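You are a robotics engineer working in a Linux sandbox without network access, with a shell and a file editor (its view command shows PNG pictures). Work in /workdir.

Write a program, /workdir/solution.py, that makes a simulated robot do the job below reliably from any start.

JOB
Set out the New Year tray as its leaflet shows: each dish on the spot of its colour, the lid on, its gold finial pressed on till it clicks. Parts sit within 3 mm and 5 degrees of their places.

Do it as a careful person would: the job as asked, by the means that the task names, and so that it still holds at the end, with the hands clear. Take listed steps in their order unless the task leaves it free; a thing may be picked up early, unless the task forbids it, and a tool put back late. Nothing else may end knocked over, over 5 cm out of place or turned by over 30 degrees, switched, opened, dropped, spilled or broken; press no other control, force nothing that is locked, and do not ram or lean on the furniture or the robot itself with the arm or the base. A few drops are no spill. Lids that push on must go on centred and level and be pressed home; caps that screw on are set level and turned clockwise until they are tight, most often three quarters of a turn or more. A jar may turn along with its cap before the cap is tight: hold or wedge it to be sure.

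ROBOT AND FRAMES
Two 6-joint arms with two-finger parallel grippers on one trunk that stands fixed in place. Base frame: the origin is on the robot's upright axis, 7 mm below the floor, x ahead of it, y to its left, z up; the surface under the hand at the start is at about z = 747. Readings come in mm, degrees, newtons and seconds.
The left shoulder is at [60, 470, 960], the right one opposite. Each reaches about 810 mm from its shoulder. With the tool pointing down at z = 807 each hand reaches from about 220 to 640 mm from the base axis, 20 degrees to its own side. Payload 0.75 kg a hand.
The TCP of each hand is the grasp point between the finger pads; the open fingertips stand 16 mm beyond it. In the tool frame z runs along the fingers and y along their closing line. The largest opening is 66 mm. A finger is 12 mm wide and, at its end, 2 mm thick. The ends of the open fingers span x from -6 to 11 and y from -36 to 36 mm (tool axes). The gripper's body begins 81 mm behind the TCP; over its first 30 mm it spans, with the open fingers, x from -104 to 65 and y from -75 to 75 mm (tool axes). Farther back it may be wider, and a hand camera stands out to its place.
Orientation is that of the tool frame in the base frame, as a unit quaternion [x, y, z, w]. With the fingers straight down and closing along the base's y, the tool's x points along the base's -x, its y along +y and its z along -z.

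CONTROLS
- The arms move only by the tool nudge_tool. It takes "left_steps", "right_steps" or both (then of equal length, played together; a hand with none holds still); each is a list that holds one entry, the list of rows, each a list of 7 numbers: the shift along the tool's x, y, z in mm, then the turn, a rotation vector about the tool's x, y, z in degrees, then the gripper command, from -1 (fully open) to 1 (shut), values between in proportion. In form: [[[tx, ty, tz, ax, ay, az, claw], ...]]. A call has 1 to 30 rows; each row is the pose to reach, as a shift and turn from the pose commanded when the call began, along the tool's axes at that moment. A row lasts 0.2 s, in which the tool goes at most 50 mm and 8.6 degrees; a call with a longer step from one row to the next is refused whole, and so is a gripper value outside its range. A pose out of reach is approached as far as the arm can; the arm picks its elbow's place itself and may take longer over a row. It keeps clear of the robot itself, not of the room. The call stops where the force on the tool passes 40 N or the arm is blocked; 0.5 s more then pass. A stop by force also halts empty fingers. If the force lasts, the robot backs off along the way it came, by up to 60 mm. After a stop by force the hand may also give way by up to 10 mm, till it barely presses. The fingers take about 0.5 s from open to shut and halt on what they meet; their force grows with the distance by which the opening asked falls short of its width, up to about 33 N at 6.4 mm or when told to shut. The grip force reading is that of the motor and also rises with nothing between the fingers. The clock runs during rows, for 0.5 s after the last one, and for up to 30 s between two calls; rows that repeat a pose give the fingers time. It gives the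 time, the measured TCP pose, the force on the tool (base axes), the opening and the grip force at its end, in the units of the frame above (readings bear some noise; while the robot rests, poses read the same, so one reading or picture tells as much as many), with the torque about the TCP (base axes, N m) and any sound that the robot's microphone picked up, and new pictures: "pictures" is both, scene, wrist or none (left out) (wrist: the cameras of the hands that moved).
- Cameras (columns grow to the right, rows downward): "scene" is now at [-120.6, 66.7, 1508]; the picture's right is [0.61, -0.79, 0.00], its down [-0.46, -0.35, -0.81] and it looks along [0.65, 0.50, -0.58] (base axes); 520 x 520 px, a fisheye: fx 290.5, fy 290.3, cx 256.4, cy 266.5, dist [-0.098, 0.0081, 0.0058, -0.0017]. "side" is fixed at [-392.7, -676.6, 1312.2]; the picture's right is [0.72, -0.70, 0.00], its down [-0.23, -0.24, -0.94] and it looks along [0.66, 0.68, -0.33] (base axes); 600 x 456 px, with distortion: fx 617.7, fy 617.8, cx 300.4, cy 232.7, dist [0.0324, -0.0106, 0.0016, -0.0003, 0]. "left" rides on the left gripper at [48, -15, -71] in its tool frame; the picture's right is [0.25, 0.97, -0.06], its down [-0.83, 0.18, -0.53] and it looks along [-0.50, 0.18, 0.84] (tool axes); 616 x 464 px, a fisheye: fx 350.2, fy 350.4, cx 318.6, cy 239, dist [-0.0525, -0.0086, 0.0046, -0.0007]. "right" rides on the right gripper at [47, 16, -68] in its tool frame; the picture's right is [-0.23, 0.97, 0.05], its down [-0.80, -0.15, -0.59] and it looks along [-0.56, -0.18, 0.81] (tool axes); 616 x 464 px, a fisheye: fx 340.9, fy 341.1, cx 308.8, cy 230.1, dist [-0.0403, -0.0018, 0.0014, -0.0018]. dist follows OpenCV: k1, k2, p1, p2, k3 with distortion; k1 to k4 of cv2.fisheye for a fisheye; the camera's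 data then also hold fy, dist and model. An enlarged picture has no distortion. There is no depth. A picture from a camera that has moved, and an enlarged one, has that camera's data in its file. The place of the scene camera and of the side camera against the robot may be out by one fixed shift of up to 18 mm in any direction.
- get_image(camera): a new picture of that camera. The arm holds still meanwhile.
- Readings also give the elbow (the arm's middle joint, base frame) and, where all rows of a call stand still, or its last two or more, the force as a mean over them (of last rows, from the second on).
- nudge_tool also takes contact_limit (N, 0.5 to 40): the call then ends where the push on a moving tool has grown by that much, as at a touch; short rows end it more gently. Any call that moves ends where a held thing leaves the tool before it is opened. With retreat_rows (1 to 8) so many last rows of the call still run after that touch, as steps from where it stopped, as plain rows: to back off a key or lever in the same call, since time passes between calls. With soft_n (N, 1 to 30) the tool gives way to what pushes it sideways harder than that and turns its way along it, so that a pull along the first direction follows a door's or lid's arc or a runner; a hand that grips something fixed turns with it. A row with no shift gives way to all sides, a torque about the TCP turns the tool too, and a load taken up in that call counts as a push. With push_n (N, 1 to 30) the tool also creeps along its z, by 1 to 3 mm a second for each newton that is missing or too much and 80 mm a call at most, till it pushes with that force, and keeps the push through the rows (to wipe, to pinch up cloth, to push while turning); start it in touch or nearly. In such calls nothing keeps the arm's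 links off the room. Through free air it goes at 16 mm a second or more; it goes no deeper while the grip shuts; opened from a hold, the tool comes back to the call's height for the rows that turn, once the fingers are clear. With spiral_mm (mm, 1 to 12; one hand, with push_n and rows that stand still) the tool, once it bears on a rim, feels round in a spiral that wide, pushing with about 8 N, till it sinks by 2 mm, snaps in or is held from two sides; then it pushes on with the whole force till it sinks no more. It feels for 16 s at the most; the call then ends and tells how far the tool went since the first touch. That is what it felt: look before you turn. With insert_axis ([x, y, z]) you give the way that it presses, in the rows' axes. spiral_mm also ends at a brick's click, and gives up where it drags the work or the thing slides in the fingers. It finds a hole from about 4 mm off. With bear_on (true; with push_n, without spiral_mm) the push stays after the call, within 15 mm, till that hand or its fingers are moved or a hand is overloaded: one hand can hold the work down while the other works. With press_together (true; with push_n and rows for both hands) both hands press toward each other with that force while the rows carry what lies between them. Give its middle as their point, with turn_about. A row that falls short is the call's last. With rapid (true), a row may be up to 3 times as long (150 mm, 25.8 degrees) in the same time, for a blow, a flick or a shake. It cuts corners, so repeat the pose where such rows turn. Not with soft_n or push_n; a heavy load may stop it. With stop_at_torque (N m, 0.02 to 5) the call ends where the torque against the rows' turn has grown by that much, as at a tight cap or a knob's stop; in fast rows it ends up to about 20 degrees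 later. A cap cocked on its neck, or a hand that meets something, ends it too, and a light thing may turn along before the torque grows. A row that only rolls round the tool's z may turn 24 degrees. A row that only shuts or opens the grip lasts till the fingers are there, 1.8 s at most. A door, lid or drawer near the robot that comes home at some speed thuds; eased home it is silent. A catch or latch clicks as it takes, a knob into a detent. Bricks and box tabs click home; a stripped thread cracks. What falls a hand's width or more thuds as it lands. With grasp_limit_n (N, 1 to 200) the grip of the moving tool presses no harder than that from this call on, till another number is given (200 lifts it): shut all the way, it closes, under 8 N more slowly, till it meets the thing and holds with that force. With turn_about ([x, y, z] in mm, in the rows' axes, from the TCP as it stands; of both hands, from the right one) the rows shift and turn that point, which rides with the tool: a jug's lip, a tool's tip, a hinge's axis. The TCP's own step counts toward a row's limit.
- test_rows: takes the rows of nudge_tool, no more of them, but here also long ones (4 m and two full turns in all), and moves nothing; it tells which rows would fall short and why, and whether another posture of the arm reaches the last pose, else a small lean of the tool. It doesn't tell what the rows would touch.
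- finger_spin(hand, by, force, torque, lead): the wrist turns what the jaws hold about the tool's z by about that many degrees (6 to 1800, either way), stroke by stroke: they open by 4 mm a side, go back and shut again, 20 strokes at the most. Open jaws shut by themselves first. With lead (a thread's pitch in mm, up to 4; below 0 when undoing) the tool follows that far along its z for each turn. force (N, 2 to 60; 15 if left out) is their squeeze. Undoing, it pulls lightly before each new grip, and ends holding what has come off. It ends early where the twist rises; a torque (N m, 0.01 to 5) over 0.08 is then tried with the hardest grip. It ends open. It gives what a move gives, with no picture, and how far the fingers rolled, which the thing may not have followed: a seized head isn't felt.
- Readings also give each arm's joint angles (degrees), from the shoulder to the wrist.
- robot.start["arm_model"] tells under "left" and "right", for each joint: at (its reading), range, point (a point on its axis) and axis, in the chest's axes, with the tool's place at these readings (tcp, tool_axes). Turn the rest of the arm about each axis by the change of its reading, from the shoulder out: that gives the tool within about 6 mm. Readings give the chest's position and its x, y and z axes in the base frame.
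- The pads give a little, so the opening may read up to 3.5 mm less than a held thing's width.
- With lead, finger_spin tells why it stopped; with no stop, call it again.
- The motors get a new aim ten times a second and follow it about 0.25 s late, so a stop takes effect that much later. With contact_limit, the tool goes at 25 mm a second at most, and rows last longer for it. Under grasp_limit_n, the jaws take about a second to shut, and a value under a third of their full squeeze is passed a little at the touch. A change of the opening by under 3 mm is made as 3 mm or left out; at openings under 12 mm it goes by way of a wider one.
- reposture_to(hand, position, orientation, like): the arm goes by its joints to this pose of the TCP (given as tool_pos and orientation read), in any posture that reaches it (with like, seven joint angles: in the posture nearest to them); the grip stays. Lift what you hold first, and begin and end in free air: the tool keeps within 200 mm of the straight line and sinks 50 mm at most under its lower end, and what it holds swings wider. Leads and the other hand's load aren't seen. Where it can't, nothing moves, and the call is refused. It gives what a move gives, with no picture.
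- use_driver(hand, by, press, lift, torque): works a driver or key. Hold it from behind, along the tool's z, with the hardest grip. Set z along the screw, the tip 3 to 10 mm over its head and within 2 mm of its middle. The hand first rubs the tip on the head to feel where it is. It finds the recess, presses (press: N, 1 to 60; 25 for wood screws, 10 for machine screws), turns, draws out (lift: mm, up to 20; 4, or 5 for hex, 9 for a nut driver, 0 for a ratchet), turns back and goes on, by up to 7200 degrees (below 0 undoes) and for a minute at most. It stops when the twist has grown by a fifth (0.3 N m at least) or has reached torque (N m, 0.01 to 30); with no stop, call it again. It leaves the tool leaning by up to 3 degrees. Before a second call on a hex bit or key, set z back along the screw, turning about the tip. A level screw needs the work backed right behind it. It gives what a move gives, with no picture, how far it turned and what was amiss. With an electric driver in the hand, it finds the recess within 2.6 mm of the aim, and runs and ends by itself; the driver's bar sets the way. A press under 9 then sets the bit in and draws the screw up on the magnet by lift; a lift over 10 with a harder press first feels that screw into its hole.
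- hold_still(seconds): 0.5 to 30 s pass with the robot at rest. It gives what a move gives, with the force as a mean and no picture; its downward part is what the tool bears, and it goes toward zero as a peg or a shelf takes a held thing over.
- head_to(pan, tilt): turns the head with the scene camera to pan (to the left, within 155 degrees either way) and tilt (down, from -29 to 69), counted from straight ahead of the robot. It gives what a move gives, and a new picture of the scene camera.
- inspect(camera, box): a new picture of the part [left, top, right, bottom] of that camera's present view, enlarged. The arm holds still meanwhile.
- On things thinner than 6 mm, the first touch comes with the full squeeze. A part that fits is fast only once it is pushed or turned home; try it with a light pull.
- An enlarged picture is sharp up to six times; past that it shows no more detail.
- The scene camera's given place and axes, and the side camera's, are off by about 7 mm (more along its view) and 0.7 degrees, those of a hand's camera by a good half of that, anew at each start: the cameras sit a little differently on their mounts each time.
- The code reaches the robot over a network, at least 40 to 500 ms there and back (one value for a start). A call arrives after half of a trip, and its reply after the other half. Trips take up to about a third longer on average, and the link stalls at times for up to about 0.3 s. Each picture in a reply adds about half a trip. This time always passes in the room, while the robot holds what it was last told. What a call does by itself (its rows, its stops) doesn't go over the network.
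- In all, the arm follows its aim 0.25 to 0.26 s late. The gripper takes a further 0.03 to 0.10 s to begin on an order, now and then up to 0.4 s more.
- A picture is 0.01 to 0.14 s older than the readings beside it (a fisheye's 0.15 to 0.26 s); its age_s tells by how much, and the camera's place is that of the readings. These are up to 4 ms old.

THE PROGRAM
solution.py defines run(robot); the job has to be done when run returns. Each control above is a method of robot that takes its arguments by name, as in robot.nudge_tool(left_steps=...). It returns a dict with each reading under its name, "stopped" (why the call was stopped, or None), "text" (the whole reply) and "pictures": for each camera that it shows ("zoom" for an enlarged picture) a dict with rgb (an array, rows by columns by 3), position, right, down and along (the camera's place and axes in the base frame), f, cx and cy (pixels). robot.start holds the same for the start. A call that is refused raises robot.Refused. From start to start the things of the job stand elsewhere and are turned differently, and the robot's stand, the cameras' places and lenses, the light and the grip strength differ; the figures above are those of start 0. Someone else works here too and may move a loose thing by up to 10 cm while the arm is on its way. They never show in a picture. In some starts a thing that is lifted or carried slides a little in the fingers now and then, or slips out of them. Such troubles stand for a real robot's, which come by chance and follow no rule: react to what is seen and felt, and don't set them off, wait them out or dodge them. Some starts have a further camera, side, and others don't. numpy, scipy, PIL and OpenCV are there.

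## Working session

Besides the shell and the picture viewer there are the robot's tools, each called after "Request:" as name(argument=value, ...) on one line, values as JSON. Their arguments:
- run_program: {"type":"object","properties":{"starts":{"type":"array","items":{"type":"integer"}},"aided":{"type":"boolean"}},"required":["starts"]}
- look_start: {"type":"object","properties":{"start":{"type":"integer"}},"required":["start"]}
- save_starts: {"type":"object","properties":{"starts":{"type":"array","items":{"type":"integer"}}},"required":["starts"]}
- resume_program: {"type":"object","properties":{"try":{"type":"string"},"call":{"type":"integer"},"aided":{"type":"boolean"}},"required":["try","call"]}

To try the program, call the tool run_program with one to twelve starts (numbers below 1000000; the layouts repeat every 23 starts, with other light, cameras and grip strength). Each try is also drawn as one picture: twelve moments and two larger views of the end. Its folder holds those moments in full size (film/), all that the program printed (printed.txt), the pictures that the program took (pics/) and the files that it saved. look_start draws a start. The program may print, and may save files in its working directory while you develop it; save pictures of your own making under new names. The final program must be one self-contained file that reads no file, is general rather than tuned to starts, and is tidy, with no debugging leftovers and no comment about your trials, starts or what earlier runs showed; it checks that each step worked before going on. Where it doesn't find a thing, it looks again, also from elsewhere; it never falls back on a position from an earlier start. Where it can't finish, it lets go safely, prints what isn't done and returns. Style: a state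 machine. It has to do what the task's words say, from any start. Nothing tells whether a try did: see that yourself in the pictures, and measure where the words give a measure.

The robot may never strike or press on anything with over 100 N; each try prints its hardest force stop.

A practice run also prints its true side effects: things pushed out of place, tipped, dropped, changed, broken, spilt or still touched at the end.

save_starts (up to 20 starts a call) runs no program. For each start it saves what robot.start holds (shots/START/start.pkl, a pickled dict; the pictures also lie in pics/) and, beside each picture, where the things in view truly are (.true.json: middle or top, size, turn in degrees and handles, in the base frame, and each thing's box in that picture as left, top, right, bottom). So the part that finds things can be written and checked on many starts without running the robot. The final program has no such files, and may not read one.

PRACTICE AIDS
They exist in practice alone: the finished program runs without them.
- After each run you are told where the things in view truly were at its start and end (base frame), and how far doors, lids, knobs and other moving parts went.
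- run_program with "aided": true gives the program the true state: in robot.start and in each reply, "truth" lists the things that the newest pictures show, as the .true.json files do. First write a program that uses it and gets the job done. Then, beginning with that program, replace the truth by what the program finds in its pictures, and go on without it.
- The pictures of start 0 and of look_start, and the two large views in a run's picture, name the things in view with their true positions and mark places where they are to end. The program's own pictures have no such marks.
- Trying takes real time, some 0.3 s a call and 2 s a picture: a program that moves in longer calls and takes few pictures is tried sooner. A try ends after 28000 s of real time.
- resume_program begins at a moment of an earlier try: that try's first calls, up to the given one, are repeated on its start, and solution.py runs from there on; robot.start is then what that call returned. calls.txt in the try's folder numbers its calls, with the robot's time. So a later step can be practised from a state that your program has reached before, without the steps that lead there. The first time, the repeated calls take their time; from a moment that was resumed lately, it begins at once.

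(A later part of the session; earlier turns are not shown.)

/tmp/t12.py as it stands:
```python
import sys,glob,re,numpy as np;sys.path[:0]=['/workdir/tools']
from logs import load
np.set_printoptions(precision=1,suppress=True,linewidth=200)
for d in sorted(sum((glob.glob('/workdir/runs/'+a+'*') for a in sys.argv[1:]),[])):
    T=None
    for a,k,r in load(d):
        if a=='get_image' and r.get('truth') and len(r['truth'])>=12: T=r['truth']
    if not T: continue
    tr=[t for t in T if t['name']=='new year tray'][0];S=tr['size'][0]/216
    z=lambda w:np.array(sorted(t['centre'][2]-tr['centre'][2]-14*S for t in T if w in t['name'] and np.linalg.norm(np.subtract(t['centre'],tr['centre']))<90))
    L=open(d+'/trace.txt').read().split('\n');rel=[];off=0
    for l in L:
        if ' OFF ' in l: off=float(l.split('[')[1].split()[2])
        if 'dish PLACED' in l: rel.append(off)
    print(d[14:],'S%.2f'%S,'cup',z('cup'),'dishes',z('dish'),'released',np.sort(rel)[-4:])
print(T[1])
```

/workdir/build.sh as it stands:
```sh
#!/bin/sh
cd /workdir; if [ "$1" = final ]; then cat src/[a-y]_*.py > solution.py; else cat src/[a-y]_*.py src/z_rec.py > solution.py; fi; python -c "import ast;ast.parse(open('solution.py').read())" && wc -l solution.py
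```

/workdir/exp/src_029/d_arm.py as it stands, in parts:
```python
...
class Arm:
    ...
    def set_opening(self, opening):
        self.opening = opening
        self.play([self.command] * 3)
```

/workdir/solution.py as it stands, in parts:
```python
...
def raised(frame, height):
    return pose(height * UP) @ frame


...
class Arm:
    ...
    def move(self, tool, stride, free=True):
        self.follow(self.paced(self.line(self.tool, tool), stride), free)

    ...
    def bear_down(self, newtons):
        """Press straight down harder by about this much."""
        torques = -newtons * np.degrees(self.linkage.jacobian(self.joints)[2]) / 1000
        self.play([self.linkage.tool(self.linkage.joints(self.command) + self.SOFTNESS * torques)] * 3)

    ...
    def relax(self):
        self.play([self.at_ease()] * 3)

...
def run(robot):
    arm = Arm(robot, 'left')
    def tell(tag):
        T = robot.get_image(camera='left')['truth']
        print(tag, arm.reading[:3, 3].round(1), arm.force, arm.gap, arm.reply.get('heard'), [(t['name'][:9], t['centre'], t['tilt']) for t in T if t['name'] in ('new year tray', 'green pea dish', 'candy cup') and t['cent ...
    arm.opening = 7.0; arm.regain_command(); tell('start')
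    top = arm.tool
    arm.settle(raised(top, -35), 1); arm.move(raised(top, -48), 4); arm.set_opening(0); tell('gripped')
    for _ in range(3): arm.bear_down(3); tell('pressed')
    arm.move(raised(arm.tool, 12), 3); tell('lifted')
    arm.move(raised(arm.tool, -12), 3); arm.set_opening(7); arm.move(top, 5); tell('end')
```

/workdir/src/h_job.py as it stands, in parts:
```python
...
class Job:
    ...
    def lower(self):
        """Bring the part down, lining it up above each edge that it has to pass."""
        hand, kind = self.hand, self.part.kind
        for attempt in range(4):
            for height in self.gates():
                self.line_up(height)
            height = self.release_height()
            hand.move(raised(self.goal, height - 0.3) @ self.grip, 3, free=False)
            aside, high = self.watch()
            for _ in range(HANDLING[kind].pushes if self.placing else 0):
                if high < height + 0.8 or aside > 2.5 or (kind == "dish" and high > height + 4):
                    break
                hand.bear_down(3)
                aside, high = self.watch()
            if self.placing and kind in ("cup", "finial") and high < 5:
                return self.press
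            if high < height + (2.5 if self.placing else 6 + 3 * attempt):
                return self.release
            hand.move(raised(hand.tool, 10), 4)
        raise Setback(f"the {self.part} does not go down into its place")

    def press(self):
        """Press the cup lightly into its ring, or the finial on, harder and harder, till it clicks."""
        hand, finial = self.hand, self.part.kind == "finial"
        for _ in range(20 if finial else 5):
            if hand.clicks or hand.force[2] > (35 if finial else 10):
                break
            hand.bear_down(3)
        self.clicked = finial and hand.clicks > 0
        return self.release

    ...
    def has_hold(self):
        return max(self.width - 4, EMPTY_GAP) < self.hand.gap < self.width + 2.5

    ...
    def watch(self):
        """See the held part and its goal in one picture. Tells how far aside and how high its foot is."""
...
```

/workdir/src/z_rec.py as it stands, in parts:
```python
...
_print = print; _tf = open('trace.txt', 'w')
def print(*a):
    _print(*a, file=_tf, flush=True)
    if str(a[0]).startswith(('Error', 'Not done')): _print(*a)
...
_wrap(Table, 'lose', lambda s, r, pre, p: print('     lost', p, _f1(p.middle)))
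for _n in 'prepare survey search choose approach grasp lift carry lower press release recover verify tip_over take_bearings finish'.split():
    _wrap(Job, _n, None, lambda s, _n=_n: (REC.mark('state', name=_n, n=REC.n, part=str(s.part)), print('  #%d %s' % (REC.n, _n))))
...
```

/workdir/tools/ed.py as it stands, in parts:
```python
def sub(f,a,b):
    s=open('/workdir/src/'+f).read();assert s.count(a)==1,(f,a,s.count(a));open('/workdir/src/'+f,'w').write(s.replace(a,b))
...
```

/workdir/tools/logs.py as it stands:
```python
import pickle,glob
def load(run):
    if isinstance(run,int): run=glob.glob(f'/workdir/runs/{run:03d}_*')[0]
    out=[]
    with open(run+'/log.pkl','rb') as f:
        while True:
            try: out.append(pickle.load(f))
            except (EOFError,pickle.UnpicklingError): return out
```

Request:
resume_program(try="032_start1033", call=371, aided=true)

```text
start 1033: the program ran to its end; ended at 729 s after 18 calls; force stops 0; side effects: none; picture: runs/033_start1033/film.png
truly, at the start (base frame, mm): new year tray middle [466.0, 171.0, 761.0], turned -79.0 degrees; candy cup middle [441.0, -69.0, 767.0], turned 173.0 degrees; peanut roll dish middle [513.0, -69.0, 767.0], turned 63.0 degrees; roast peanut dish middle [291.0, -139.0, 767.0], turned -116.0 degrees; sesame ball dish middle [431.0, -162.0, 767.0], turned 108.0 degrees; green pea dish middle [312.0, -64.0, 767.0], turned -82.0 degrees; peanut roll dish middle [532.0, 18.0, 767.0], turned 179.0 degrees; roast peanut dish middle [443.0, 15.0, 767.0], turned -122.0 degrees; sesame ball dish middle [317.0, 23.0, 767.0], turned -93.0 degrees; green pea dish middle [563.0, -164.0, 767.0], turned 170.0 degrees; window lid middle [467.0, 518.0, 778.0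], turned 93.0 degrees; lid finial middle [606.0, 408.0, 765.0], turned 109.0 degrees; new year tray board middle [455.0, 179.0, 745.0], turned -96.0 degrees
truly, at the end (base frame, mm): new year tray middle [470.0, 167.0, 761.0], turned -79.0 degrees; candy cup middle [471.0, 168.0, 775.0], turned 118.0 degrees; peanut roll dish middle [482.0, 107.0, 774.0], turned -79.0 degrees; roast peanut dish middle [521.0, 133.0, 774.0], turned -34.0 degrees; sesame ball dish middle [411.0, 156.0, 774.0], turned -169.0 degrees; green pea dish middle [504.0, 218.0, 775.0], turned 56.0 degrees; peanut roll dish middle [459.0, 227.0, 774.0], turned 101.0 degrees; roast peanut dish middle [420.0, 201.0, 775.0], turned 146.0 degrees; sesame ball dish middle [531.0, 178.0, 774.0], turned 11.0 degrees; green pea dish middle [563.0, -164.0, 767.0], turned 170.0 degrees; window lid middle [467.0, 518.0, 778.0], turned 93.0 degrees; lid finial middle [606.0, 408.0, 765.0], turned 109.0 degrees; new year tray board middle [455.0, 179.0, 745.0], turned -96.0 degrees; new year tray leaflet middle [761.0, 183.0, 872.0], turned -103.0 degrees
start [523.7 210.6 847.3] [-0.2 -1.   0.8] 7.4 None [('new year ', [472.0, 167.0, 761.0], 0), ('candy cup', [472.0, 167.0, 775.0], 2), ('green pea', [507.0, 216.0, 777.0], 2)]
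gripped [523.4 210.6 799.9] [-0.97  0.63  2.47] 1.6 None [('new year ', [470.0, 168.0, 761.0], 0), ('candy cup', [471.0, 168.0, 775.0], 2), ('green pea', [505.0, 217.0, 776.0], 1)]
pressed [523.2 210.8 799.1] [ 0.99 -0.72  4.96] 1.6 None [('new year ', [470.0, 168.0, 761.0], 0), ('candy cup', [471.0, 168.0, 775.0], 2), ('green pea', [505.0, 218.0, 776.0], 1)]
pressed [522.9 210.9 798.3] [-0.12 -0.14  7.94] 1.6 None [('new year ', [470.0, 168.0, 761.0], 0), ('candy cup', [471.0, 169.0, 775.0], 2), ('green pea', [505.0, 218.0, 775.0], 1)]
pressed [523.  210.9 798.1] [-1.    0.71 12.41] 1.6 None [('new year ', [470.0, 168.0, 761.0], 0), ('candy cup', [471.0, 169.0, 775.0], 2), ('green pea', [505.0, 218.0, 775.0], 1)]
lifted [519.1 213.6 798.3] [ 0.1 -0.5 -6.9] 1.6 None [('new year ', [467.0, 170.0, 762.0], 0), ('candy cup', [467.0, 171.0, 776.0], 2), ('green pea', [500.0, 221.0, 776.0], 1)]
end [522.9 211.3 845.2] [ 1.1  0.2 -2.3] 7.1 None [('new year ', [470.0, 167.0, 761.0], 0), ('candy cup', [471.0, 168.0, 775.0], 2), ('green pea', [504.0, 218.0, 775.0], 1)]
```

```bash
cd /workdir && sed -i "s/    for _ in range(3): arm.bear_down(3); tell('pressed')/    pass/" solution.py; grep -nE 'OFF .* 3\.4 ' runs/026_start4/trace.txt | head -3; grep -B3 -A3 -E 'OFF .* 3\.4 ' runs/026_start4/trace.txt | cut -c1-90 | tail -4
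```

```text
374:     #366 OFF [-0.9 0.4 3.4 -0.3 0.2 -0.1]
     #366 OFF [-0.9 0.4 3.4 -0.3 0.2 -0.1]
  #366 release
     #371 sight tray ok m0.79 n690 sur [-1.8 2.7 0.1 -0.1 0.3 -1.0] moved [-0.6 1.0 0.0 -0
  => yellow dish PLACED [0.4 0.6 -0.0 -0.0 0.0 -0.2] m0.94
```

Request:
resume_program(try="032_start1033", call=432, aided=true)

```text
start 1033: the program ran to its end; ended at 840 s after 12 calls; force stops 0; side effects: none; picture: runs/034_start1033/film.png
truly, at the start (base frame, mm): new year tray middle [466.0, 171.0, 761.0], turned -79.0 degrees; candy cup middle [441.0, -69.0, 767.0], turned 173.0 degrees; peanut roll dish middle [513.0, -69.0, 767.0], turned 63.0 degrees; roast peanut dish middle [291.0, -139.0, 767.0], turned -116.0 degrees; sesame ball dish middle [431.0, -162.0, 767.0], turned 108.0 degrees; green pea dish middle [312.0, -64.0, 767.0], turned -82.0 degrees; peanut roll dish middle [532.0, 18.0, 767.0], turned 179.0 degrees; roast peanut dish middle [443.0, 15.0, 767.0], turned -122.0 degrees; sesame ball dish middle [317.0, 23.0, 767.0], turned -93.0 degrees; green pea dish middle [563.0, -164.0, 767.0], turned 170.0 degrees; window lid middle [467.0, 518.0, 778.0], turned 93.0 degrees; lid finial middle [606.0, 408.0, 765.0], turned 109.0 degrees; new year tray board middle [455.0, 179.0, 745.0], turned -96.0 degrees
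truly, at the end (base frame, mm): new year tray middle [470.0, 168.0, 761.0], turned -82.0 degrees; candy cup middle [471.0, 169.0, 775.0], turned 116.0 degrees; peanut roll dish middle [479.0, 108.0, 774.0], turned -82.0 degrees; roast peanut dish middle [520.0, 132.0, 774.0], turned -37.0 degrees; sesame ball dish middle [410.0, 159.0, 774.0], turned -172.0 degrees; green pea dish middle [506.0, 217.0, 777.0], turned 53.0 degrees; peanut roll dish middle [462.0, 228.0, 774.0], turned 98.0 degrees; roast peanut dish middle [422.0, 205.0, 775.0], turned 143.0 degrees; sesame ball dish middle [531.0, 176.0, 774.0], turned 8.0 degrees; green pea dish middle [434.0, 119.0, 775.0], turned -125.0 degrees; window lid middle [467.0, 518.0, 778.0], turned 93.0 degrees; lid finial middle [606.0, 408.0, 765.0], turned 109.0 degrees; new year tray board middle [455.0, 179.0, 745.0], turned -96.0 degrees; new year tray leaflet middle [761.0, 183.0, 872.0], turned -103.0 degrees
start [432.5  95.7 842.7] [-0.1 -1.2  0.9] 7.4 None [('new year ', [472.0, 167.0, 761.0], 0), ('candy cup', [472.0, 167.0, 775.0], 2), ('green pea', [507.0, 216.0, 777.0], 2), ('green pea', [435.0, 117.0, 775.0], 1)]
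gripped [432.1  95.9 794.3] [-0.12  0.01  1.5 ] 1.6 None [('new year ', [472.0, 167.0, 761.0], 0), ('candy cup', [472.0, 167.0, 775.0], 2), ('green pea', [507.0, 216.0, 777.0], 2), ('green pea', [436.0, 118.0, 775.0], 1)]
lifted [430.4  97.7 801.4] [ 0.5 -0.1 -2.7] 1.6 None [('new year ', [470.0, 169.0, 761.0], 0), ('candy cup', [471.0, 169.0, 775.0], 2), ('green pea', [506.0, 217.0, 777.0], 2), ('green pea', [433.0, 119.0, 783.0], 1)]
end [431.4  96.8 840. ] [ 0.2  0.2 -0.9] 7.4 None [('new year ', [470.0, 168.0, 761.0], 0), ('candy cup', [471.0, 169.0, 775.0], 2), ('green pea', [506.0, 217.0, 777.0], 2), ('green pea', [434.0, 119.0, 775.0], 1)]
```

```bash
cd /workdir && sed -i "s/^    pass$/    for _ in range(4): arm.bear_down(3)\n    tell('pressed'); arm.relax()/; s/ and t\['centre'\]\[1\] > 100/ and t['centre'][1] < 200/" solution.py; tail -8 solution.py | cut -c1-100
```

```text
        print(tag, arm.reading[:3, 3].round(1), arm.force, arm.gap, arm.reply.get('heard'), [(t['nam
    arm.opening = 7.0; arm.regain_command(); tell('start')
    top = arm.tool
    arm.settle(raised(top, -35), 1); arm.move(raised(top, -48), 4); arm.set_opening(0); tell('grippe
    for _ in range(4): arm.bear_down(3)
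    tell('pressed'); arm.relax()
    arm.move(raised(arm.tool, 12), 3); tell('lifted')
    arm.move(raised(arm.tool, -12), 3); arm.set_opening(7); arm.move(top, 5); tell('end')
```

Request:
resume_program(try="032_start1033", call=432, aided=true)

```text
start 1033: the program ran to its end; ended at 848 s after 18 calls; force stops 0; side effects: none; picture: runs/035_start1033/film.png
truly, at the start (base frame, mm): new year tray middle [466.0, 171.0, 761.0], turned -79.0 degrees; candy cup middle [441.0, -69.0, 767.0], turned 173.0 degrees; peanut roll dish middle [513.0, -69.0, 767.0], turned 63.0 degrees; roast peanut dish middle [291.0, -139.0, 767.0], turned -116.0 degrees; sesame ball dish middle [431.0, -162.0, 767.0], turned 108.0 degrees; green pea dish middle [312.0, -64.0, 767.0], turned -82.0 degrees; peanut roll dish middle [532.0, 18.0, 767.0], turned 179.0 degrees; roast peanut dish middle [443.0, 15.0, 767.0], turned -122.0 degrees; sesame ball dish middle [317.0, 23.0, 767.0], turned -93.0 degrees; green pea dish middle [563.0, -164.0, 767.0], turned 170.0 degrees; window lid middle [467.0, 518.0, 778.0], turned 93.0 degrees; lid finial middle [606.0, 408.0, 765.0], turned 109.0 degrees; new year tray board middle [455.0, 179.0, 745.0], turned -96.0 degrees
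truly, at the end (base frame, mm): new year tray middle [470.0, 167.0, 761.0], turned -81.0 degrees; candy cup middle [470.0, 167.0, 775.0], turned 116.0 degrees; peanut roll dish middle [479.0, 107.0, 774.0], turned -81.0 degrees; roast peanut dish middle [520.0, 130.0, 774.0], turned -36.0 degrees; sesame ball dish middle [410.0, 158.0, 774.0], turned -171.0 degrees; green pea dish middle [505.0, 216.0, 777.0], turned 53.0 degrees; peanut roll dish middle [461.0, 227.0, 774.0], turned 98.0 degrees; roast peanut dish middle [421.0, 203.0, 775.0], turned 144.0 degrees; sesame ball dish middle [531.0, 175.0, 774.0], turned 8.0 degrees; green pea dish middle [434.0, 117.0, 774.0], turned -125.0 degrees; window lid middle [467.0, 518.0, 778.0], turned 93.0 degrees; lid finial middle [606.0, 408.0, 765.0], turned 109.0 degrees; new year tray board middle [455.0, 179.0, 745.0], turned -96.0 degrees; new year tray leaflet middle [761.0, 183.0, 872.0], turned -103.0 degrees
start [432.5  95.7 842.7] [-0.1 -1.2  0.9] 7.4 None [('new year ', [472.0, 167.0, 761.0], 0), ('candy cup', [472.0, 167.0, 775.0], 2), ('green pea', [435.0, 117.0, 775.0], 1)]
gripped [431.9  96.1 794. ] [-0.24  0.21  1.65] 1.6 None [('new year ', [472.0, 167.0, 761.0], 0), ('candy cup', [472.0, 167.0, 775.0], 2), ('green pea', [436.0, 118.0, 775.0], 1)]
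pressed [432.1  96.1 793.2] [-0.12 -0.11 15.26] 1.6 None [('new year ', [472.0, 167.0, 761.0], 0), ('candy cup', [472.0, 167.0, 775.0], 2), ('green pea', [436.0, 117.0, 775.0], 0)]
lifted [428.8  98.3 794. ] [ 0.5 -1.  -6.2] 1.6 None [('new year ', [470.0, 169.0, 761.0], 0), ('candy cup', [470.0, 169.0, 775.0], 2), ('green pea', [433.0, 120.0, 775.0], 1)]
end [431.3  96.5 839.9] [ 0.7  0.1 -1.6] 7.4 None [('new year ', [470.0, 167.0, 761.0], 0), ('candy cup', [470.0, 167.0, 775.0], 2), ('green pea', [434.0, 117.0, 774.0], 0)]
```

```bash
cd /workdir; cat > tools/inject3.py <<'E'

# ======== dev: at which force does a part go fast?
_lower = Job.lower
def lower(self):
    nxt = _lower(self); hand = self.hand
    if not self.placing or self.part.kind == 'finial': return nxt
    out = []
    for level in (0, 3, 6, 9, 13, 18, 25):
        for _ in range(12):
            if not level or hand.force[2] >= level: break
            hand.bear_down(2)
        F = hand.force.copy(); hand.relax(); low = hand.tool
        hand.move(raised(low, 8), 2, free=False); high = self.watch()[1]
        out.append('%.0f(%.0f)>%.1f/%.0f' % (F[2], norm(F[:2]), high, hand.force[2]))
        if high < 1.8:
            hand.relax()
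            if level: break
        else: hand.move(raised(self.goal, -0.3) @ self.grip, 3, free=False)
    _print(str(self.part)[:6], ' '.join(out))
    return self.release
Job.lower = lower
E
./build.sh; cat tools/inject3.py >> solution.py; rm -rf runs/033_* runs/034_* runs/035_* runs/029_*
```

```text
2166 solution.py
```

Request:
run_program(starts=[3,15], aided=true)

```text
start 3: the program ran to its end; ended at 1393 s after 969 calls; force stops 0; side effects: none; picture: runs/036_start3/film.png
truly, at the start (base frame, mm): new year tray middle [447.0, 362.0, 756.0], turned -84.0 degrees; candy cup middle [423.0, 116.0, 762.0], turned 12.0 degrees; peanut roll dish middle [546.0, 171.0, 762.0], turned 150.0 degrees; roast peanut dish middle [296.0, -22.0, 762.0], turned -79.0 degrees; sesame ball dish middle [541.0, 81.0, 762.0], turned 111.0 degrees; green pea dish middle [559.0, -19.0, 762.0], turned 15.0 degrees; peanut roll dish middle [260.0, 336.0, 762.0], turned -16.0 degrees; roast peanut dish middle [311.0, 99.0, 762.0], turned 69.0 degrees; sesame ball dish middle [280.0, 231.0, 762.0], turned -23.0 degrees; green pea dish middle [453.0, 3.0, 762.0], turned 76.0 degrees; window lid middle [365.0, 686.0, 773.0], turned -61.0 degrees; lid finial middle [244.0, 445.0, 759.0], turned -94.0 degrees; new year tray board middle [418.0, 333.0, 739.0], turned -85.0 degrees
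truly, at the end (base frame, mm): new year tray middle [457.0, 365.0, 756.0], turned -79.0 degrees; candy cup middle [457.0, 365.0, 770.0], turned 23.0 degrees; peanut roll dish middle [469.0, 302.0, 769.0], turned -79.0 degrees; roast peanut dish middle [511.0, 329.0, 769.0], turned -34.0 degrees; sesame ball dish middle [394.0, 353.0, 769.0], turned -169.0 degrees; green pea dish middle [493.0, 418.0, 769.0], turned 56.0 degrees; peanut roll dish middle [445.0, 429.0, 769.0], turned 101.0 degrees; roast peanut dish middle [404.0, 402.0, 769.0], turned 146.0 degrees; sesame ball dish middle [521.0, 377.0, 769.0], turned 10.0 degrees; green pea dish middle [422.0, 312.0, 769.0], turned -124.0 degrees; window lid middle [457.0, 365.0, 781.0], turned -100.0 degrees; lid finial middle [457.0, 365.0, 810.0], turned -103.0 degrees
cup 7(2)>1.0/-8 5(1)>0.1/-7
green  1(0)>8.0/-3 3(0)>6.2/-1 7(1)>6.1/-3 13(2)>7.0/-2 14(1)>6.5/-2 19(4)>6.5/-3 22(4)>6.3/-2
green  1(1)>6.8/-3 7(1)>6.6/-2 7(2)>7.0/-3 11(1)>5.9/-3 15(2)>6.8/-3 22(3)>7.1/-2 20(2)>7.7/-4
white  3(0)>8.8/-2 4(0)>8.9/-3 10(1)>8.6/-2 12(1)>9.0/-2 14(1)>10.1/-2 19(5)>8.8/-4 20(2)>10.2/-2
white  5(2)>8.5/-2 4(1)>7.4/-2 7(1)>9.4/-3 13(3)>8.5/-3 14(0)>9.2/-3 19(3)>8.7/-2 19(1)>9.2/-2
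blue d 3(3)>3.5/-2 5(0)>3.6/-3 9(1)>3.8/-2 9(1)>3.8/-2 14(1)>3.8/-3 18(2)>5.0/-3 24(1)>2.9/-2
blue d 3(0)>9.3/-2 7(1)>8.7/-2 8(1)>8.3/-3 9(0)>8.6/-3 16(2)>8.2/-2 21(0)>8.2/-3 27(1)>7.5/-3
yellow 2(2)>7.9/-2 6(2)>6.6/-3 6(1)>6.5/-1 14(1)>6.9/-2 13(0)>7.0/-3 19(1)>7.5/-2 25(1)>6.2/-2
yellow 2(1)>7.3/-3 10(1)>7.8/-2 10(0)>5.7/-3 10(1)>6.5/-2 14(2)>6.5/-2 20(2)>5.3/-2 28(2)>5.1/-3
lid 6(0)>8.8/-4 3(4)>7.5/-5 11(3)>7.7/-4 14(1)>7.6/-4 15(1)>8.1/-4 19(1)>8.1/-5 20(5)>9.4/-4

start 15: the program ran to its end; ended at 2339 s after 1642 calls; force stops 0; side effects: festive knob on the floor; picture: runs/036_start15/film.png
truly, at the start (base frame, mm): new year tray middle [475.0, 324.0, 766.0], turned -83.0 degrees; candy cup middle [462.0, -16.0, 772.0], turned -160.0 degrees; peanut roll dish middle [555.0, 147.0, 772.0], turned 73.0 degrees; roast peanut dish middle [306.0, 267.0, 772.0], turned 98.0 degrees; sesame ball dish middle [590.0, 42.0, 772.0], turned -78.0 degrees; green pea dish middle [333.0, -62.0, 772.0], turned 162.0 degrees; peanut roll dish middle [371.0, 40.0, 772.0], turned 145.0 degrees; roast peanut dish middle [446.0, 120.0, 772.0], turned -48.0 degrees; sesame ball dish middle [626.0, -60.0, 772.0], turned -143.0 degrees; green pea dish middle [315.0, 137.0, 772.0], turned 20.0 degrees; window lid middle [460.0, 641.0, 783.0], turned -116.0 degrees; lid finial middle [343.0, 360.0, 769.0], turned 77.0 degrees; new year tray board middle [467.0, 296.0, 748.0], turned -90.0 degrees
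truly, at the end (base frame, mm): new year tray middle [366.0, 370.0, 766.0], turned -105.0 degrees; candy cup middle [365.0, 371.0, 781.0], turned 131.0 degrees; peanut roll dish middle [348.0, 305.0, 780.0], turned -105.0 degrees; roast peanut dish middle [333.0, 429.0, 780.0], turned 120.0 degrees; sesame ball dish middle [300.0, 389.0, 780.0], turned 164.0 degrees; green pea dish middle [307.0, 338.0, 780.0], turned -150.0 degrees; peanut roll dish middle [382.0, 436.0, 780.0], turned 75.0 degrees; roast peanut dish middle [399.0, 312.0, 780.0], turned -60.0 degrees; sesame ball dish middle [431.0, 352.0, 780.0], turned -16.0 degrees; green pea dish middle [423.0, 403.0, 780.0], turned 30.0 degrees; window lid middle [366.0, 370.0, 792.0], turned -150.0 degrees; lid finial middle [344.0, 652.0, 16.0], turned 155.0 degrees
cup 5(1)>7.2/-3 3(1)>9.4/-2 8(1)>7.5/-2 11(0)>8.0/-2 16(1)>9.5/-2 18(2)>8.2/-2 26(2)>8.5/-2
green  0(1)>7.2/-3 7(1)>7.0/-3 10(1)>7.5/-2 12(1)>7.0/-3 16(1)>7.1/-2 20(1)>7.8/-3 25(1)>7.4/-2
green  -0(0)>11.1/-1 7(3)>8.0/-2 7(1)>8.1/-2 14(3)>7.8/-2 16(0)>8.4/-2 19(1)>11.9/-2 27(2)>9.0/-3
white  4(3)>7.0/-3 9(1)>6.0/-3 10(4)>8.9/-2 12(1)>5.3/-2 11(4)>7.2/-2 19(1)>7.1/-2 10(5)>8.5/-2
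white  1(1)>9.6/-2 4(0)>7.4/-3 7(1)>15.2/-3 10(2)>12.5/-3 13(1)>12.2/-2 19(0)>6.1/-2 22(1)>6.5/-2
blue d 12(2)>11.0/-2 5(1)>10.5/-2 7(2)>11.6/-2 12(3)>11.5/-2 13(1)>11.4/-2 22(2)>13.4/-3 28(2)>12.8/-3
blue d 2(2)>10.4/-3 6(2)>10.0/-2 6(2)>9.8/-2 10(1)>9.5/-3 5(2)>9.3/-3 18(1)>8.7/-3 2(3)>11.8/-3
blue d 2(1)>10.5/-2 3(1)>11.4/-2 6(1)>12.9/-3 8(4)>12.1/-1 9(4)>11.2/-3 5(4)>10.4/-2 6(2)>11.0/-4
yellow 5(0)>11.1/-3 4(1)>19.6/-2 6(1)>11.4/-2 7(3)>10.1/-2 13(1)>10.6/-3 18(1)>9.7/-2 24(2)>9.5/-2
yellow 1(3)>8.6/-3 7(3)>8.3/-2 8(3)>7.2/-3 11(2)>7.5/-3 1(3)>9.4/-2 3(3)>7.5/-4 20(1)>8.5/-3
lid 2(1)>10.6/-4 7(1)>11.1/-4 9(1)>10.1/-5 10(1)>12.0/-3 15(2)>10.8/-4 19(1)>10.6/-4 21(4)>9.7/-4
Not done: finial
```

```bash
cd /workdir && export OMP_NUM_THREADS=1; python tools/audit.py 036_start15 12 | cut -c1-900; n=$(grep -n 'MOVE finial' runs/036_start15/trace.txt | head -1 | cut -d: -f1); tail -n +$n runs/036_start15/trace.txt | grep -vE 'settle' | head -26 | sed 's/^ *//; s/ moved \[.*//' | cut -c1-135
```

```text
== 036_start15 NOT DONE worst 855.2 finial, yaw 1, tilt 77; F (29, 613, 'lower blue dish') moves 16
   by: #65 tray moved 3 in lower cup; #676 tray moved 3 in lower blue dish; #875 tray moved 3 in lower blue dish; #976 finial moved 749 in lower yellow dish; #976 tray moved 3 in lower yellow dish; #985 finial moved 154 in lower yellow dish
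   tilts: #319 release gre 8°; #622 release blu 8°; #642 lift blu 8°; #1052 lower yel 7°; #1094 lower yel 8°; #1104 lower yel 12°
   #622 release: blue dish does not sit in its place; #1125 lower: yellow dish does not go down into its place; #1126 carry: there is no way to carry yellow dish; #1416 approach: left arm stopped: out of reach; #1447 approach: finial is not where it was; #1476 approach: finial is not where it was; #1508 approach: finial is not where it was; #1552 approach: finial is not where it was; #1587 choose: finial cannot be taken; #1595 choose: finial cannot be taken; #1601 choose: finial cannot be taken; #1640 approach: finial is not where it was
MOVE finial by left from [624.6 275.1 759.7] to [370.6 369.5 805.7] placing True lean 50 site [5.1 3.0 20.0]
#1414 approach
[1416 nudge_tool] left hand out of reach, approached as far as the arm can: row 1 (row 1: the arm is stretched; short by 14.0 mm and 3.
Setback in approach: the left arm stopped: out of reach
#1416 recover
#1416 survey
lost finial 632.9 275.3 772.2
trace finial -> []
discover: was missing {('finial', ''): 1} now {('finial', ''): 1} []
trace finial -> []
discover: was missing {('finial', ''): 1} now {('finial', ''): 1} []
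trace finial -> []
discover: was missing {('finial', ''): 1} now {('finial', ''): 1} []
#1440 search
trace finial -> []
discover: was missing {('finial', ''): 1} now {('finial', ''): 1} []
trace finial -> []
discover: was missing {('finial', ''): 1} now {} [('finial', '616.0 243.7 760.4', 34)]
#1444 choose
MOVE finial by left from [616.0 243.7 760.4] to [370.9 369.7 805.7] placing True lean 50 site [5.9 -0.0 20.0]
#1444 approach
#1447 sight finial FAIL m0.47 n51 sur [19.6 8.4 8.9 0.3 4.5 -0.2]
lost finial 624.4 243.7 772.8
Setback in approach: the finial is not where it was
#1447 recover
#1447 survey
```

```bash
cd /workdir && export OMP_NUM_THREADS=1; cat > /tmp/t14.py <<'E'
import sys,numpy as np;sys.path[:0]=['/workdir/tools']
from logs import load
n=0;last={}
for a,k,r in load('/workdir/runs/036_start15'):
    if a in('mark','start'): continue
    n+=1
    if a=='get_image':
        for t in r.get('truth') or []:
            if t['name'] in('new year tray','lid finial') and np.linalg.norm(np.subtract(t['centre'],last.get(t['name'],0)))>(15 if 'tray' in t['name'] else 4): last[t['name']]=t['centre'];print(n,t['name'][-6:],t['centre'],t['yaw'],end=' | ')
E
python /tmp/t14.py; echo; grep MOVE runs/036_start15/trace.txt | cut -c1-140 | sed -n 6,11p
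```

```text
15 r tray [475.0, 324.0, 766.0] -83.0 | 15 finial [343.0, 360.0, 769.0] 77.0 | 152 r tray [460.0, 330.0, 766.0] -81.0 | 172 finial [338.0, 360.0, 769.0] 74.0 | 390 finial [334.0, 361.0, 769.0] 72.0 | 451 finial [330.0, 362.0, 769.0] 73.0 | 456 r tray [445.0, 327.0, 766.0] -80.0 | 472 finial [326.0, 363.0, 769.0] 73.0 | 656 finial [321.0, 365.0, 769.0] 73.0 | 692 finial [315.0, 369.0, 769.0] 79.0 | 696 r tray [430.0, 330.0, 766.0] -83.0 | 740 finial [310.0, 372.0, 769.0] 86.0 | 843 finial [306.0, 373.0, 769.0] 87.0 | 875 finial [302.0, 374.0, 769.0] 87.0 | 891 r tray [415.0, 333.0, 766.0] -83.0 | 976 finial [254.0, 529.0, 38.0] 139.0 | 985 finial [344.0, 652.0, 16.0] 155.0 | 1097 r tray [400.0, 339.0, 766.0] -86.0 | 1177 r tray [391.0, 352.0, 766.0] -94.0 | 1262 r tray [378.0, 364.0, 766.0] -103.0 | 
  MOVE blue dish by left from [594.4 34.0 751.7] to [390.2 310.9 759.8] placing True lean 36 site [-1.8 23.6 27.4]
  MOVE blue dish by left from [380.2 301.7 765.3] to [375.3 309.6 760.0] placing True lean 13 site [31.3 8.1 26.0]
  MOVE blue dish by left from [390.4 41.0 751.7] to [498.1 333.2 760.0] placing True lean 0 site [31.2 9.2 25.1]
  MOVE yellow dish by left from [316.6 131.8 751.7] to [470.1 381.2 760.0] placing True lean 0 site [31.2 -9.2 25.1]
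  MOVE yellow dish by left from [333.6 -69.6 751.7] to [379.9 275.2 759.9] placing True lean 0 site [31.2 -9.2 25.1]
  MOVE yellow dish by left from [344.6 306.5 764.7] to [344.0 302.2 760.0] placing True lean 13 site [31.1 -10.2 26.0]
```

```bash
cd /workdir && cat > /tmp/e.py <<'E'
exec(open('/workdir/tools/ed.py').read())
sub('h_job.py','''attempt):
                return self.release
''','''attempt):
                return self.regrip if self.placing and kind == "dish" and high > 1.2 else self.release
''')
sub('h_job.py','''    def press(self):
        """Press the cup lightly into its ring, or the finial on, harder and harder, till it clicks."""''','''    def regrip(self):
        """Let a dish sink the last of its way, then take it again, since it may stick and need a push."""
        hand = self.hand
        hand.relax()
        hand.set_opening(hand.gap + 2 * HANDLING["dish"].release)
        hand.set_opening(0)
        return self.press if self.has_hold() else self.release

    def press(self):
        """Press the cup or a dish lightly into its place, or the finial on, harder and harder, till it clicks."""''')
sub('z_rec.py','verify tip_over','verify regrip tip_over')
E
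python /tmp/e.py; ./build.sh; rm -rf runs/036_* runs/028_* runs/031_*
```

```text
2174 solution.py
```

Request:
run_program(starts=[1033,4,5,21,246,37], aided=true)

```text
start 1033: the program ran to its end; ended at 907 s after 484 calls; force stops 0; side effects: none; picture: runs/037_start1033/film.png
truly, at the start (base frame, mm): new year tray middle [466.0, 171.0, 761.0], turned -79.0 degrees; candy cup middle [441.0, -69.0, 767.0], turned 173.0 degrees; peanut roll dish middle [513.0, -69.0, 767.0], turned 63.0 degrees; roast peanut dish middle [291.0, -139.0, 767.0], turned -116.0 degrees; sesame ball dish middle [431.0, -162.0, 767.0], turned 108.0 degrees; green pea dish middle [312.0, -64.0, 767.0], turned -82.0 degrees; peanut roll dish middle [532.0, 18.0, 767.0], turned 179.0 degrees; roast peanut dish middle [443.0, 15.0, 767.0], turned -122.0 degrees; sesame ball dish middle [317.0, 23.0, 767.0], turned -93.0 degrees; green pea dish middle [563.0, -164.0, 767.0], turned 170.0 degrees; window lid middle [467.0, 518.0, 778.0], turned 93.0 degrees; lid finial middle [606.0, 408.0, 765.0], turned 109.0 degrees; new year tray board middle [455.0, 179.0, 745.0], turned -96.0 degrees
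truly, at the end (base frame, mm): new year tray middle [464.0, 173.0, 761.0], turned -80.0 degrees; candy cup middle [465.0, 172.0, 774.0], turned 123.0 degrees; peanut roll dish middle [475.0, 112.0, 774.0], turned -79.0 degrees; roast peanut dish middle [514.0, 137.0, 775.0], turned -35.0 degrees; sesame ball dish middle [404.0, 163.0, 774.0], turned -170.0 degrees; green pea dish middle [430.0, 122.0, 775.0], turned -125.0 degrees; peanut roll dish middle [454.0, 233.0, 774.0], turned 100.0 degrees; roast peanut dish middle [414.0, 208.0, 775.0], turned 145.0 degrees; sesame ball dish middle [524.0, 184.0, 774.0], turned 10.0 degrees; green pea dish middle [499.0, 223.0, 775.0], turned 55.0 degrees; window lid middle [465.0, 172.0, 785.0], turned 47.0 degrees; lid finial middle [465.0, 172.0, 813.0], turned 88.0 degrees

start 4: the program ran to its end; ended at 780 s after 513 calls; force stops 0; side effects: none; picture: runs/037_start4/film.png
truly, at the start (base frame, mm): new year tray middle [510.0, 216.0, 765.0], turned -82.0 degrees; candy cup middle [485.0, -68.0, 771.0], turned -168.0 degrees; peanut roll dish middle [571.0, 29.0, 771.0], turned -155.0 degrees; roast peanut dish middle [427.0, -164.0, 771.0], turned 125.0 degrees; sesame ball dish middle [332.0, -131.0, 771.0], turned 165.0 degrees; green pea dish middle [589.0, -68.0, 771.0], turned -105.0 degrees; peanut roll dish middle [382.0, 37.0, 771.0], turned 29.0 degrees; roast peanut dish middle [601.0, -167.0, 771.0], turned -34.0 degrees; sesame ball dish middle [373.0, -57.0, 771.0], turned -44.0 degrees; green pea dish middle [465.0, 62.0, 771.0], turned -58.0 degrees; window lid middle [509.0, 485.0, 783.0], turned 169.0 degrees; lid finial middle [354.0, 346.0, 769.0], turned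 179.0 degrees; new year tray board middle [479.0, 204.0, 748.0], turned -90.0 degrees
truly, at the end (base frame, mm): new year tray middle [508.0, 216.0, 765.0], turned -82.0 degrees; candy cup middle [508.0, 216.0, 780.0], turned -136.0 degrees; peanut roll dish middle [517.0, 149.0, 779.0], turned -82.0 degrees; roast peanut dish middle [454.0, 256.0, 779.0], turned 143.0 degrees; sesame ball dish middle [441.0, 208.0, 779.0], turned -172.0 degrees; green pea dish middle [549.0, 270.0, 779.0], turned 53.0 degrees; peanut roll dish middle [499.0, 282.0, 779.0], turned 98.0 degrees; roast peanut dish middle [561.0, 176.0, 779.0], turned -37.0 degrees; sesame ball dish middle [574.0, 225.0, 779.0], turned 8.0 degrees; green pea dish middle [468.0, 162.0, 779.0], turned -127.0 degrees; window lid middle [509.0, 216.0, 791.0], turned 140.0 degrees; lid finial middle [509.0, 216.0, 822.0], turned 137.0 degrees

start 5: the program ran to its end; ended at 709 s after 434 calls; force stops 0; side effects: none; picture: runs/037_start5/film.png
truly, at the start (base frame, mm): new year tray middle [477.0, 299.0, 765.0], turned -10.0 degrees; candy cup middle [450.0, 29.0, 771.0], turned -54.0 degrees; peanut roll dish middle [353.0, 159.0, 771.0], turned 43.0 degrees; roast peanut dish middle [549.0, 55.0, 771.0], turned 92.0 degrees; sesame ball dish middle [361.0, 30.0, 771.0], turned 38.0 degrees; green pea dish middle [323.0, -76.0, 771.0], turned -150.0 degrees; peanut roll dish middle [483.0, -73.0, 771.0], turned -13.0 degrees; roast peanut dish middle [596.0, -63.0, 771.0], turned -18.0 degrees; sesame ball dish middle [565.0, 155.0, 771.0], turned 71.0 degrees; green pea dish middle [444.0, 119.0, 771.0], turned -19.0 degrees; window lid middle [527.0, 529.0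, 782.0], turned -96.0 degrees; lid finial middle [345.0, 538.0, 768.0], turned -37.0 degrees; new year tray board middle [469.0, 291.0, 748.0], turned -94.0 degrees
truly, at the end (base frame, mm): new year tray middle [476.0, 299.0, 765.0], turned -10.0 degrees; candy cup middle [476.0, 300.0, 780.0], turned -46.0 degrees; peanut roll dish middle [540.0, 288.0, 779.0], turned -10.0 degrees; roast peanut dish middle [422.0, 262.0, 779.0], turned -145.0 degrees; sesame ball dish middle [487.0, 364.0, 779.0], turned 80.0 degrees; green pea dish middle [439.0, 353.0, 779.0], turned 125.0 degrees; peanut roll dish middle [412.0, 311.0, 779.0], turned 171.0 degrees; roast peanut dish middle [530.0, 337.0, 779.0], turned 35.0 degrees; sesame ball dish middle [465.0, 235.0, 779.0], turned -100.0 degrees; green pea dish middle [514.0, 246.0, 779.0], turned -55.0 degrees; window lid middle [476.0, 299.0, 790.0], turned -130.0 degrees; lid finial middle [476.0, 299.0, 820.0], turned -64.0 degrees

start 21: the program ran to its end; ended at 871 s after 499 calls; force stops 0; side effects: none; picture: runs/037_start21/film.png
truly, at the start (base frame, mm): new year tray middle [466.0, 171.0, 761.0], turned -79.0 degrees; candy cup middle [441.0, -69.0, 767.0], turned 173.0 degrees; peanut roll dish middle [513.0, -69.0, 767.0], turned 63.0 degrees; roast peanut dish middle [291.0, -139.0, 767.0], turned -116.0 degrees; sesame ball dish middle [431.0, -162.0, 767.0], turned 108.0 degrees; green pea dish middle [312.0, -64.0, 767.0], turned -82.0 degrees; peanut roll dish middle [532.0, 18.0, 767.0], turned 179.0 degrees; roast peanut dish middle [443.0, 15.0, 767.0], turned -122.0 degrees; sesame ball dish middle [317.0, 23.0, 767.0], turned -93.0 degrees; green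 pea dish middle [563.0, -164.0, 767.0], turned 170.0 degrees; window lid middle [467.0, 518.0, 778.0], turned 93.0 degrees; lid finial middle [606.0, 408.0, 765.0], turned 109.0 degrees; new year tray board middle [455.0, 179.0, 745.0], turned -96.0 degrees
truly, at the end (base frame, mm): new year tray middle [469.0, 172.0, 761.0], turned -79.0 degrees; candy cup middle [469.0, 172.0, 775.0], turned 119.0 degrees; peanut roll dish middle [481.0, 112.0, 774.0], turned -79.0 degrees; roast peanut dish middle [519.0, 138.0, 775.0], turned -33.0 degrees; sesame ball dish middle [409.0, 159.0, 774.0], turned -169.0 degrees; green pea dish middle [502.0, 224.0, 775.0], turned 56.0 degrees; peanut roll dish middle [457.0, 231.0, 774.0], turned 102.0 degrees; roast peanut dish middle [418.0, 206.0, 775.0], turned 146.0 degrees; sesame ball dish middle [529.0, 183.0, 774.0], turned 11.0 degrees; green pea dish middle [435.0, 121.0, 775.0], turned -124.0 degrees; window lid middle [470.0, 171.0, 785.0], turned 52.0 degrees; lid finial middle [470.0, 171.0, 813.0], turned 76.0 degrees

start 246: the program ran to its end; ended at 927 s after 469 calls; force stops 0; side effects: none; picture: runs/037_start246/film.png
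truly, at the start (base frame, mm): new year tray middle [483.0, 220.0, 757.0], turned -96.0 degrees; candy cup middle [308.0, 240.0, 763.0], turned -121.0 degrees; peanut roll dish middle [561.0, 62.0, 763.0], turned -159.0 degrees; roast peanut dish middle [545.0, -39.0, 763.0], turned -31.0 degrees; sesame ball dish middle [589.0, -161.0, 763.0], turned -169.0 degrees; green pea dish middle [467.0, 44.0, 763.0], turned -11.0 degrees; peanut roll dish middle [352.0, -30.0, 763.0], turned 159.0 degrees; roast peanut dish middle [456.0, -145.0, 763.0], turned -168.0 degrees; sesame ball dish middle [325.0, 62.0, 763.0], turned -45.0 degrees; green pea dish middle [346.0, -105.0, 763.0], turned -75.0 degrees; window lid middle [548.0, 551.0, 773.0], turned -112.0 degrees; lid finial middle [457.0, 421.0, 760.0], turned -133.0 degrees; new year tray board middle [475.0, 215.0, 741.0], turned -95.0 degrees
truly, at the end (base frame, mm): new year tray middle [486.0, 218.0, 757.0], turned -97.0 degrees; candy cup middle [487.0, 217.0, 771.0], turned -113.0 degrees; peanut roll dish middle [493.0, 278.0, 770.0], turned 84.0 degrees; roast peanut dish middle [524.0, 170.0, 771.0], turned -51.0 degrees; sesame ball dish middle [427.0, 224.0, 770.0], turned 173.0 degrees; green pea dish middle [535.0, 255.0, 771.0], turned 38.0 degrees; peanut roll dish middle [479.0, 157.0, 770.0], turned -96.0 degrees; roast peanut dish middle [449.0, 265.0, 770.0], turned 129.0 degrees; sesame ball dish middle [546.0, 211.0, 770.0], turned -7.0 degrees; green pea dish middle [438.0, 180.0, 771.0], turned -142.0 degrees; window lid middle [485.0, 218.0, 781.0], turned -159.0 degrees; lid finial middle [485.0, 218.0, 808.0], turned -160.0 degrees

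start 37: the program ran to its end; ended at 813 s after 468 calls; force stops 0; side effects: none; picture: runs/037_start37/film.png
truly, at the start (base frame, mm): new year tray middle [466.0, 280.0, 754.0], turned -92.0 degrees; candy cup middle [442.0, 38.0, 759.0], turned -33.0 degrees; peanut roll dish middle [319.0, 137.0, 759.0], turned -144.0 degrees; roast peanut dish middle [448.0, -60.0, 759.0], turned 156.0 degrees; sesame ball dish middle [527.0, 112.0, 759.0], turned -48.0 degrees; green pea dish middle [294.0, -81.0, 759.0], turned 67.0 degrees; peanut roll dish middle [547.0, 29.0, 759.0], turned 25.0 degrees; roast peanut dish middle [552.0, -99.0, 759.0], turned 167.0 degrees; sesame ball dish middle [426.0, 120.0, 759.0], turned -73.0 degrees; green pea dish middle [317.0, 37.0, 759.0], turned -71.0 degrees; window lid middle [478.0, 522.0, 771.0], turned 60.0 degrees; lid finial middle [327.0, 550.0, 757.0], turned 2.0 degrees; new year tray board middle [446.0, 276.0, 737.0], turned -94.0 degrees; new year tray leaflet middle [738.0, 245.0, 864.0], turned -96.0 degrees
truly, at the end (base frame, mm): new year tray middle [464.0, 280.0, 754.0], turned -92.0 degrees; candy cup middle [463.0, 281.0, 768.0], turned 4.0 degrees; peanut roll dish middle [461.0, 217.0, 767.0], turned -92.0 degrees; roast peanut dish middle [422.0, 326.0, 767.0], turned 133.0 degrees; sesame ball dish middle [401.0, 282.0, 767.0], turned 178.0 degrees; green pea dish middle [418.0, 237.0, 767.0], turned -137.0 degrees; peanut roll dish middle [466.0, 344.0, 767.0], turned 88.0 degrees; roast peanut dish middle [507.0, 234.0, 767.0], turned -47.0 degrees; sesame ball dish middle [527.0, 278.0, 767.0], turned -2.0 degrees; green pea dish middle [510.0, 324.0,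 767.0], turned 43.0 degrees; window lid middle [464.0, 280.0, 778.0], turned 33.0 degrees; lid finial middle [464.0, 280.0, 807.0], turned -35.0 degrees
```

```bash
cd /workdir && export OMP_NUM_THREADS=1; python tools/audit.py 037 8; python /tmp/t12.py 037 | head -6; grep -h -B1 -A7 regrip runs/037_*/trace.txt | sed 's/^ *//; s/ moved \[.*//' | cut -c1-80 | grep -vE 'choose|release|MOVE|survey' | head -50
```

```text
== 037_start1033 DONE worst 1.8 yellow dish, yaw 1, tilt 1; F (18, 478, 'press finial') moves 15
   #446 approach: finial is not where it was
== 037_start21 DONE worst 2.0 yellow dish, yaw 1, tilt 2; F (19, 492, 'press finial') moves 14
   by: #378 tray moved 3 in release yellow dish
== 037_start246 DONE worst 2.5 blue dish, yaw 1, tilt 2; F (19, 463, 'press finial') moves 14
   by: #164 tray moved 4 in lower white dish
== 037_start37 DONE worst 1.8 white dish, yaw 0, tilt 2; F (18, 462, 'press finial') moves 13
== 037_start4 DONE worst 1.4 blue dish, yaw 0, tilt 1; F (19, 507, 'press finial') moves 15
== 037_start5 DONE worst 1.5 cup, yaw 1, tilt 3; F (21, 428, 'press finial') moves 14
   tilts: #83 lift gre 14°
   #63 carry: SLIP green; #167 approach: white dish has been moved
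037_start1033 S0.93 cup [-0.] dishes [-0. -0. -0. -0.  1.  1.  1.  1.] released [0.4 0.5 0.5 2.5]
037_start21 S0.93 cup [1.] dishes [-0. -0. -0. -0.  1.  1.  1.  1.] released [0.1 0.2 0.6 2. ]
037_start246 S0.93 cup [1.] dishes [0. 0. 0. 0. 0. 1. 1. 1.] released [0.3 0.6 0.6 1.9]
037_start37 S0.96 cup [0.5] dishes [-0.5 -0.5 -0.5 -0.5 -0.5 -0.5 -0.5 -0.5] released [0.6 0.6 1.  1.1]
037_start4 S1.02 cup [0.7] dishes [-0.3 -0.3 -0.3 -0.3 -0.3 -0.3 -0.3 -0.3] released [0.2 0.3 0.5 2.5]
037_start5 S0.99 cup [1.1] dishes [0.1 0.1 0.1 0.1 0.1 0.1 0.1 0.1] released [0.2 0.2 0.3 0.5]
#342 OFF [-0.0 -0.4 2.5 0.0 0.1 0.0]
#342 regrip
#345 press
#346 bear F [0.3 -0.3 -0.1] at [424.7 144.4 797.7] None
#347 bear F [0.8 -0.5 5.6] at [424.8 144.4 797.6] None
#348 bear F [0.7 -0.1 9.2] at [424.9 144.4 797.6] None
#349 bear F [0.9 -0.7 12.5] at [424.9 144.4 797.6] None
#354 sight tray ok m0.84 n297 sur [-1.5 1.1 0.5 -0.2 -0.5 -0.4]
--
#366 OFF [-0.4 1.2 2.0 0.2 -0.2 0.0]
#366 regrip
#369 press
#370 bear F [1.9 -1.3 -0.2] at [518.0 217.2 797.0] None
#371 bear F [1.5 -0.9 0.1] at [517.6 217.2 796.7] None
#372 bear F [3.3 -2.2 7.1] at [517.4 217.9 796.0] None
#373 bear F [2.9 -1.7 10.2] at [517.4 218.0 796.1] None
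#378 sight tray ok m0.78 n830 sur [2.7 -2.1 -0.7 -0.2 -0.0 0.7]
--
#168 OFF [-1.2 0.3 1.9 -0.5 -0.8 0.1]
#168 regrip
#171 press
#172 bear F [-0.3 -0.1 -0.0] at [441.1 294.3 791.2] None
#173 bear F [-0.4 0.0 0.5] at [441.1 294.3 791.2] None
#174 bear F [-0.1 -0.6 4.8] at [441.1 294.3 791.1] None
#175 bear F [-0.2 0.4 10.0] at [441.1 294.4 790.9] None
#180 sight tray ok m0.78 n446 sur [-1.4 0.6 0.8 0.3 -0.3 -0.1]
--
#372 OFF [0.3 -0.7 2.5 -0.2 -0.0 -0.1]
#372 regrip
#375 press
#376 bear F [1.4 -0.8 1.1] at [457.3 180.3 805.6] None
#377 bear F [1.0 -0.9 5.2] at [457.3 180.3 805.5] None
#378 bear F [1.2 -0.7 4.4] at [457.2 180.4 805.5] None
#379 bear F [0.8 -0.5 7.5] at [456.6 180.7 805.1] None
#380 bear F [1.4 -0.4 12.1] at [456.7 180.6 805.0] None
```

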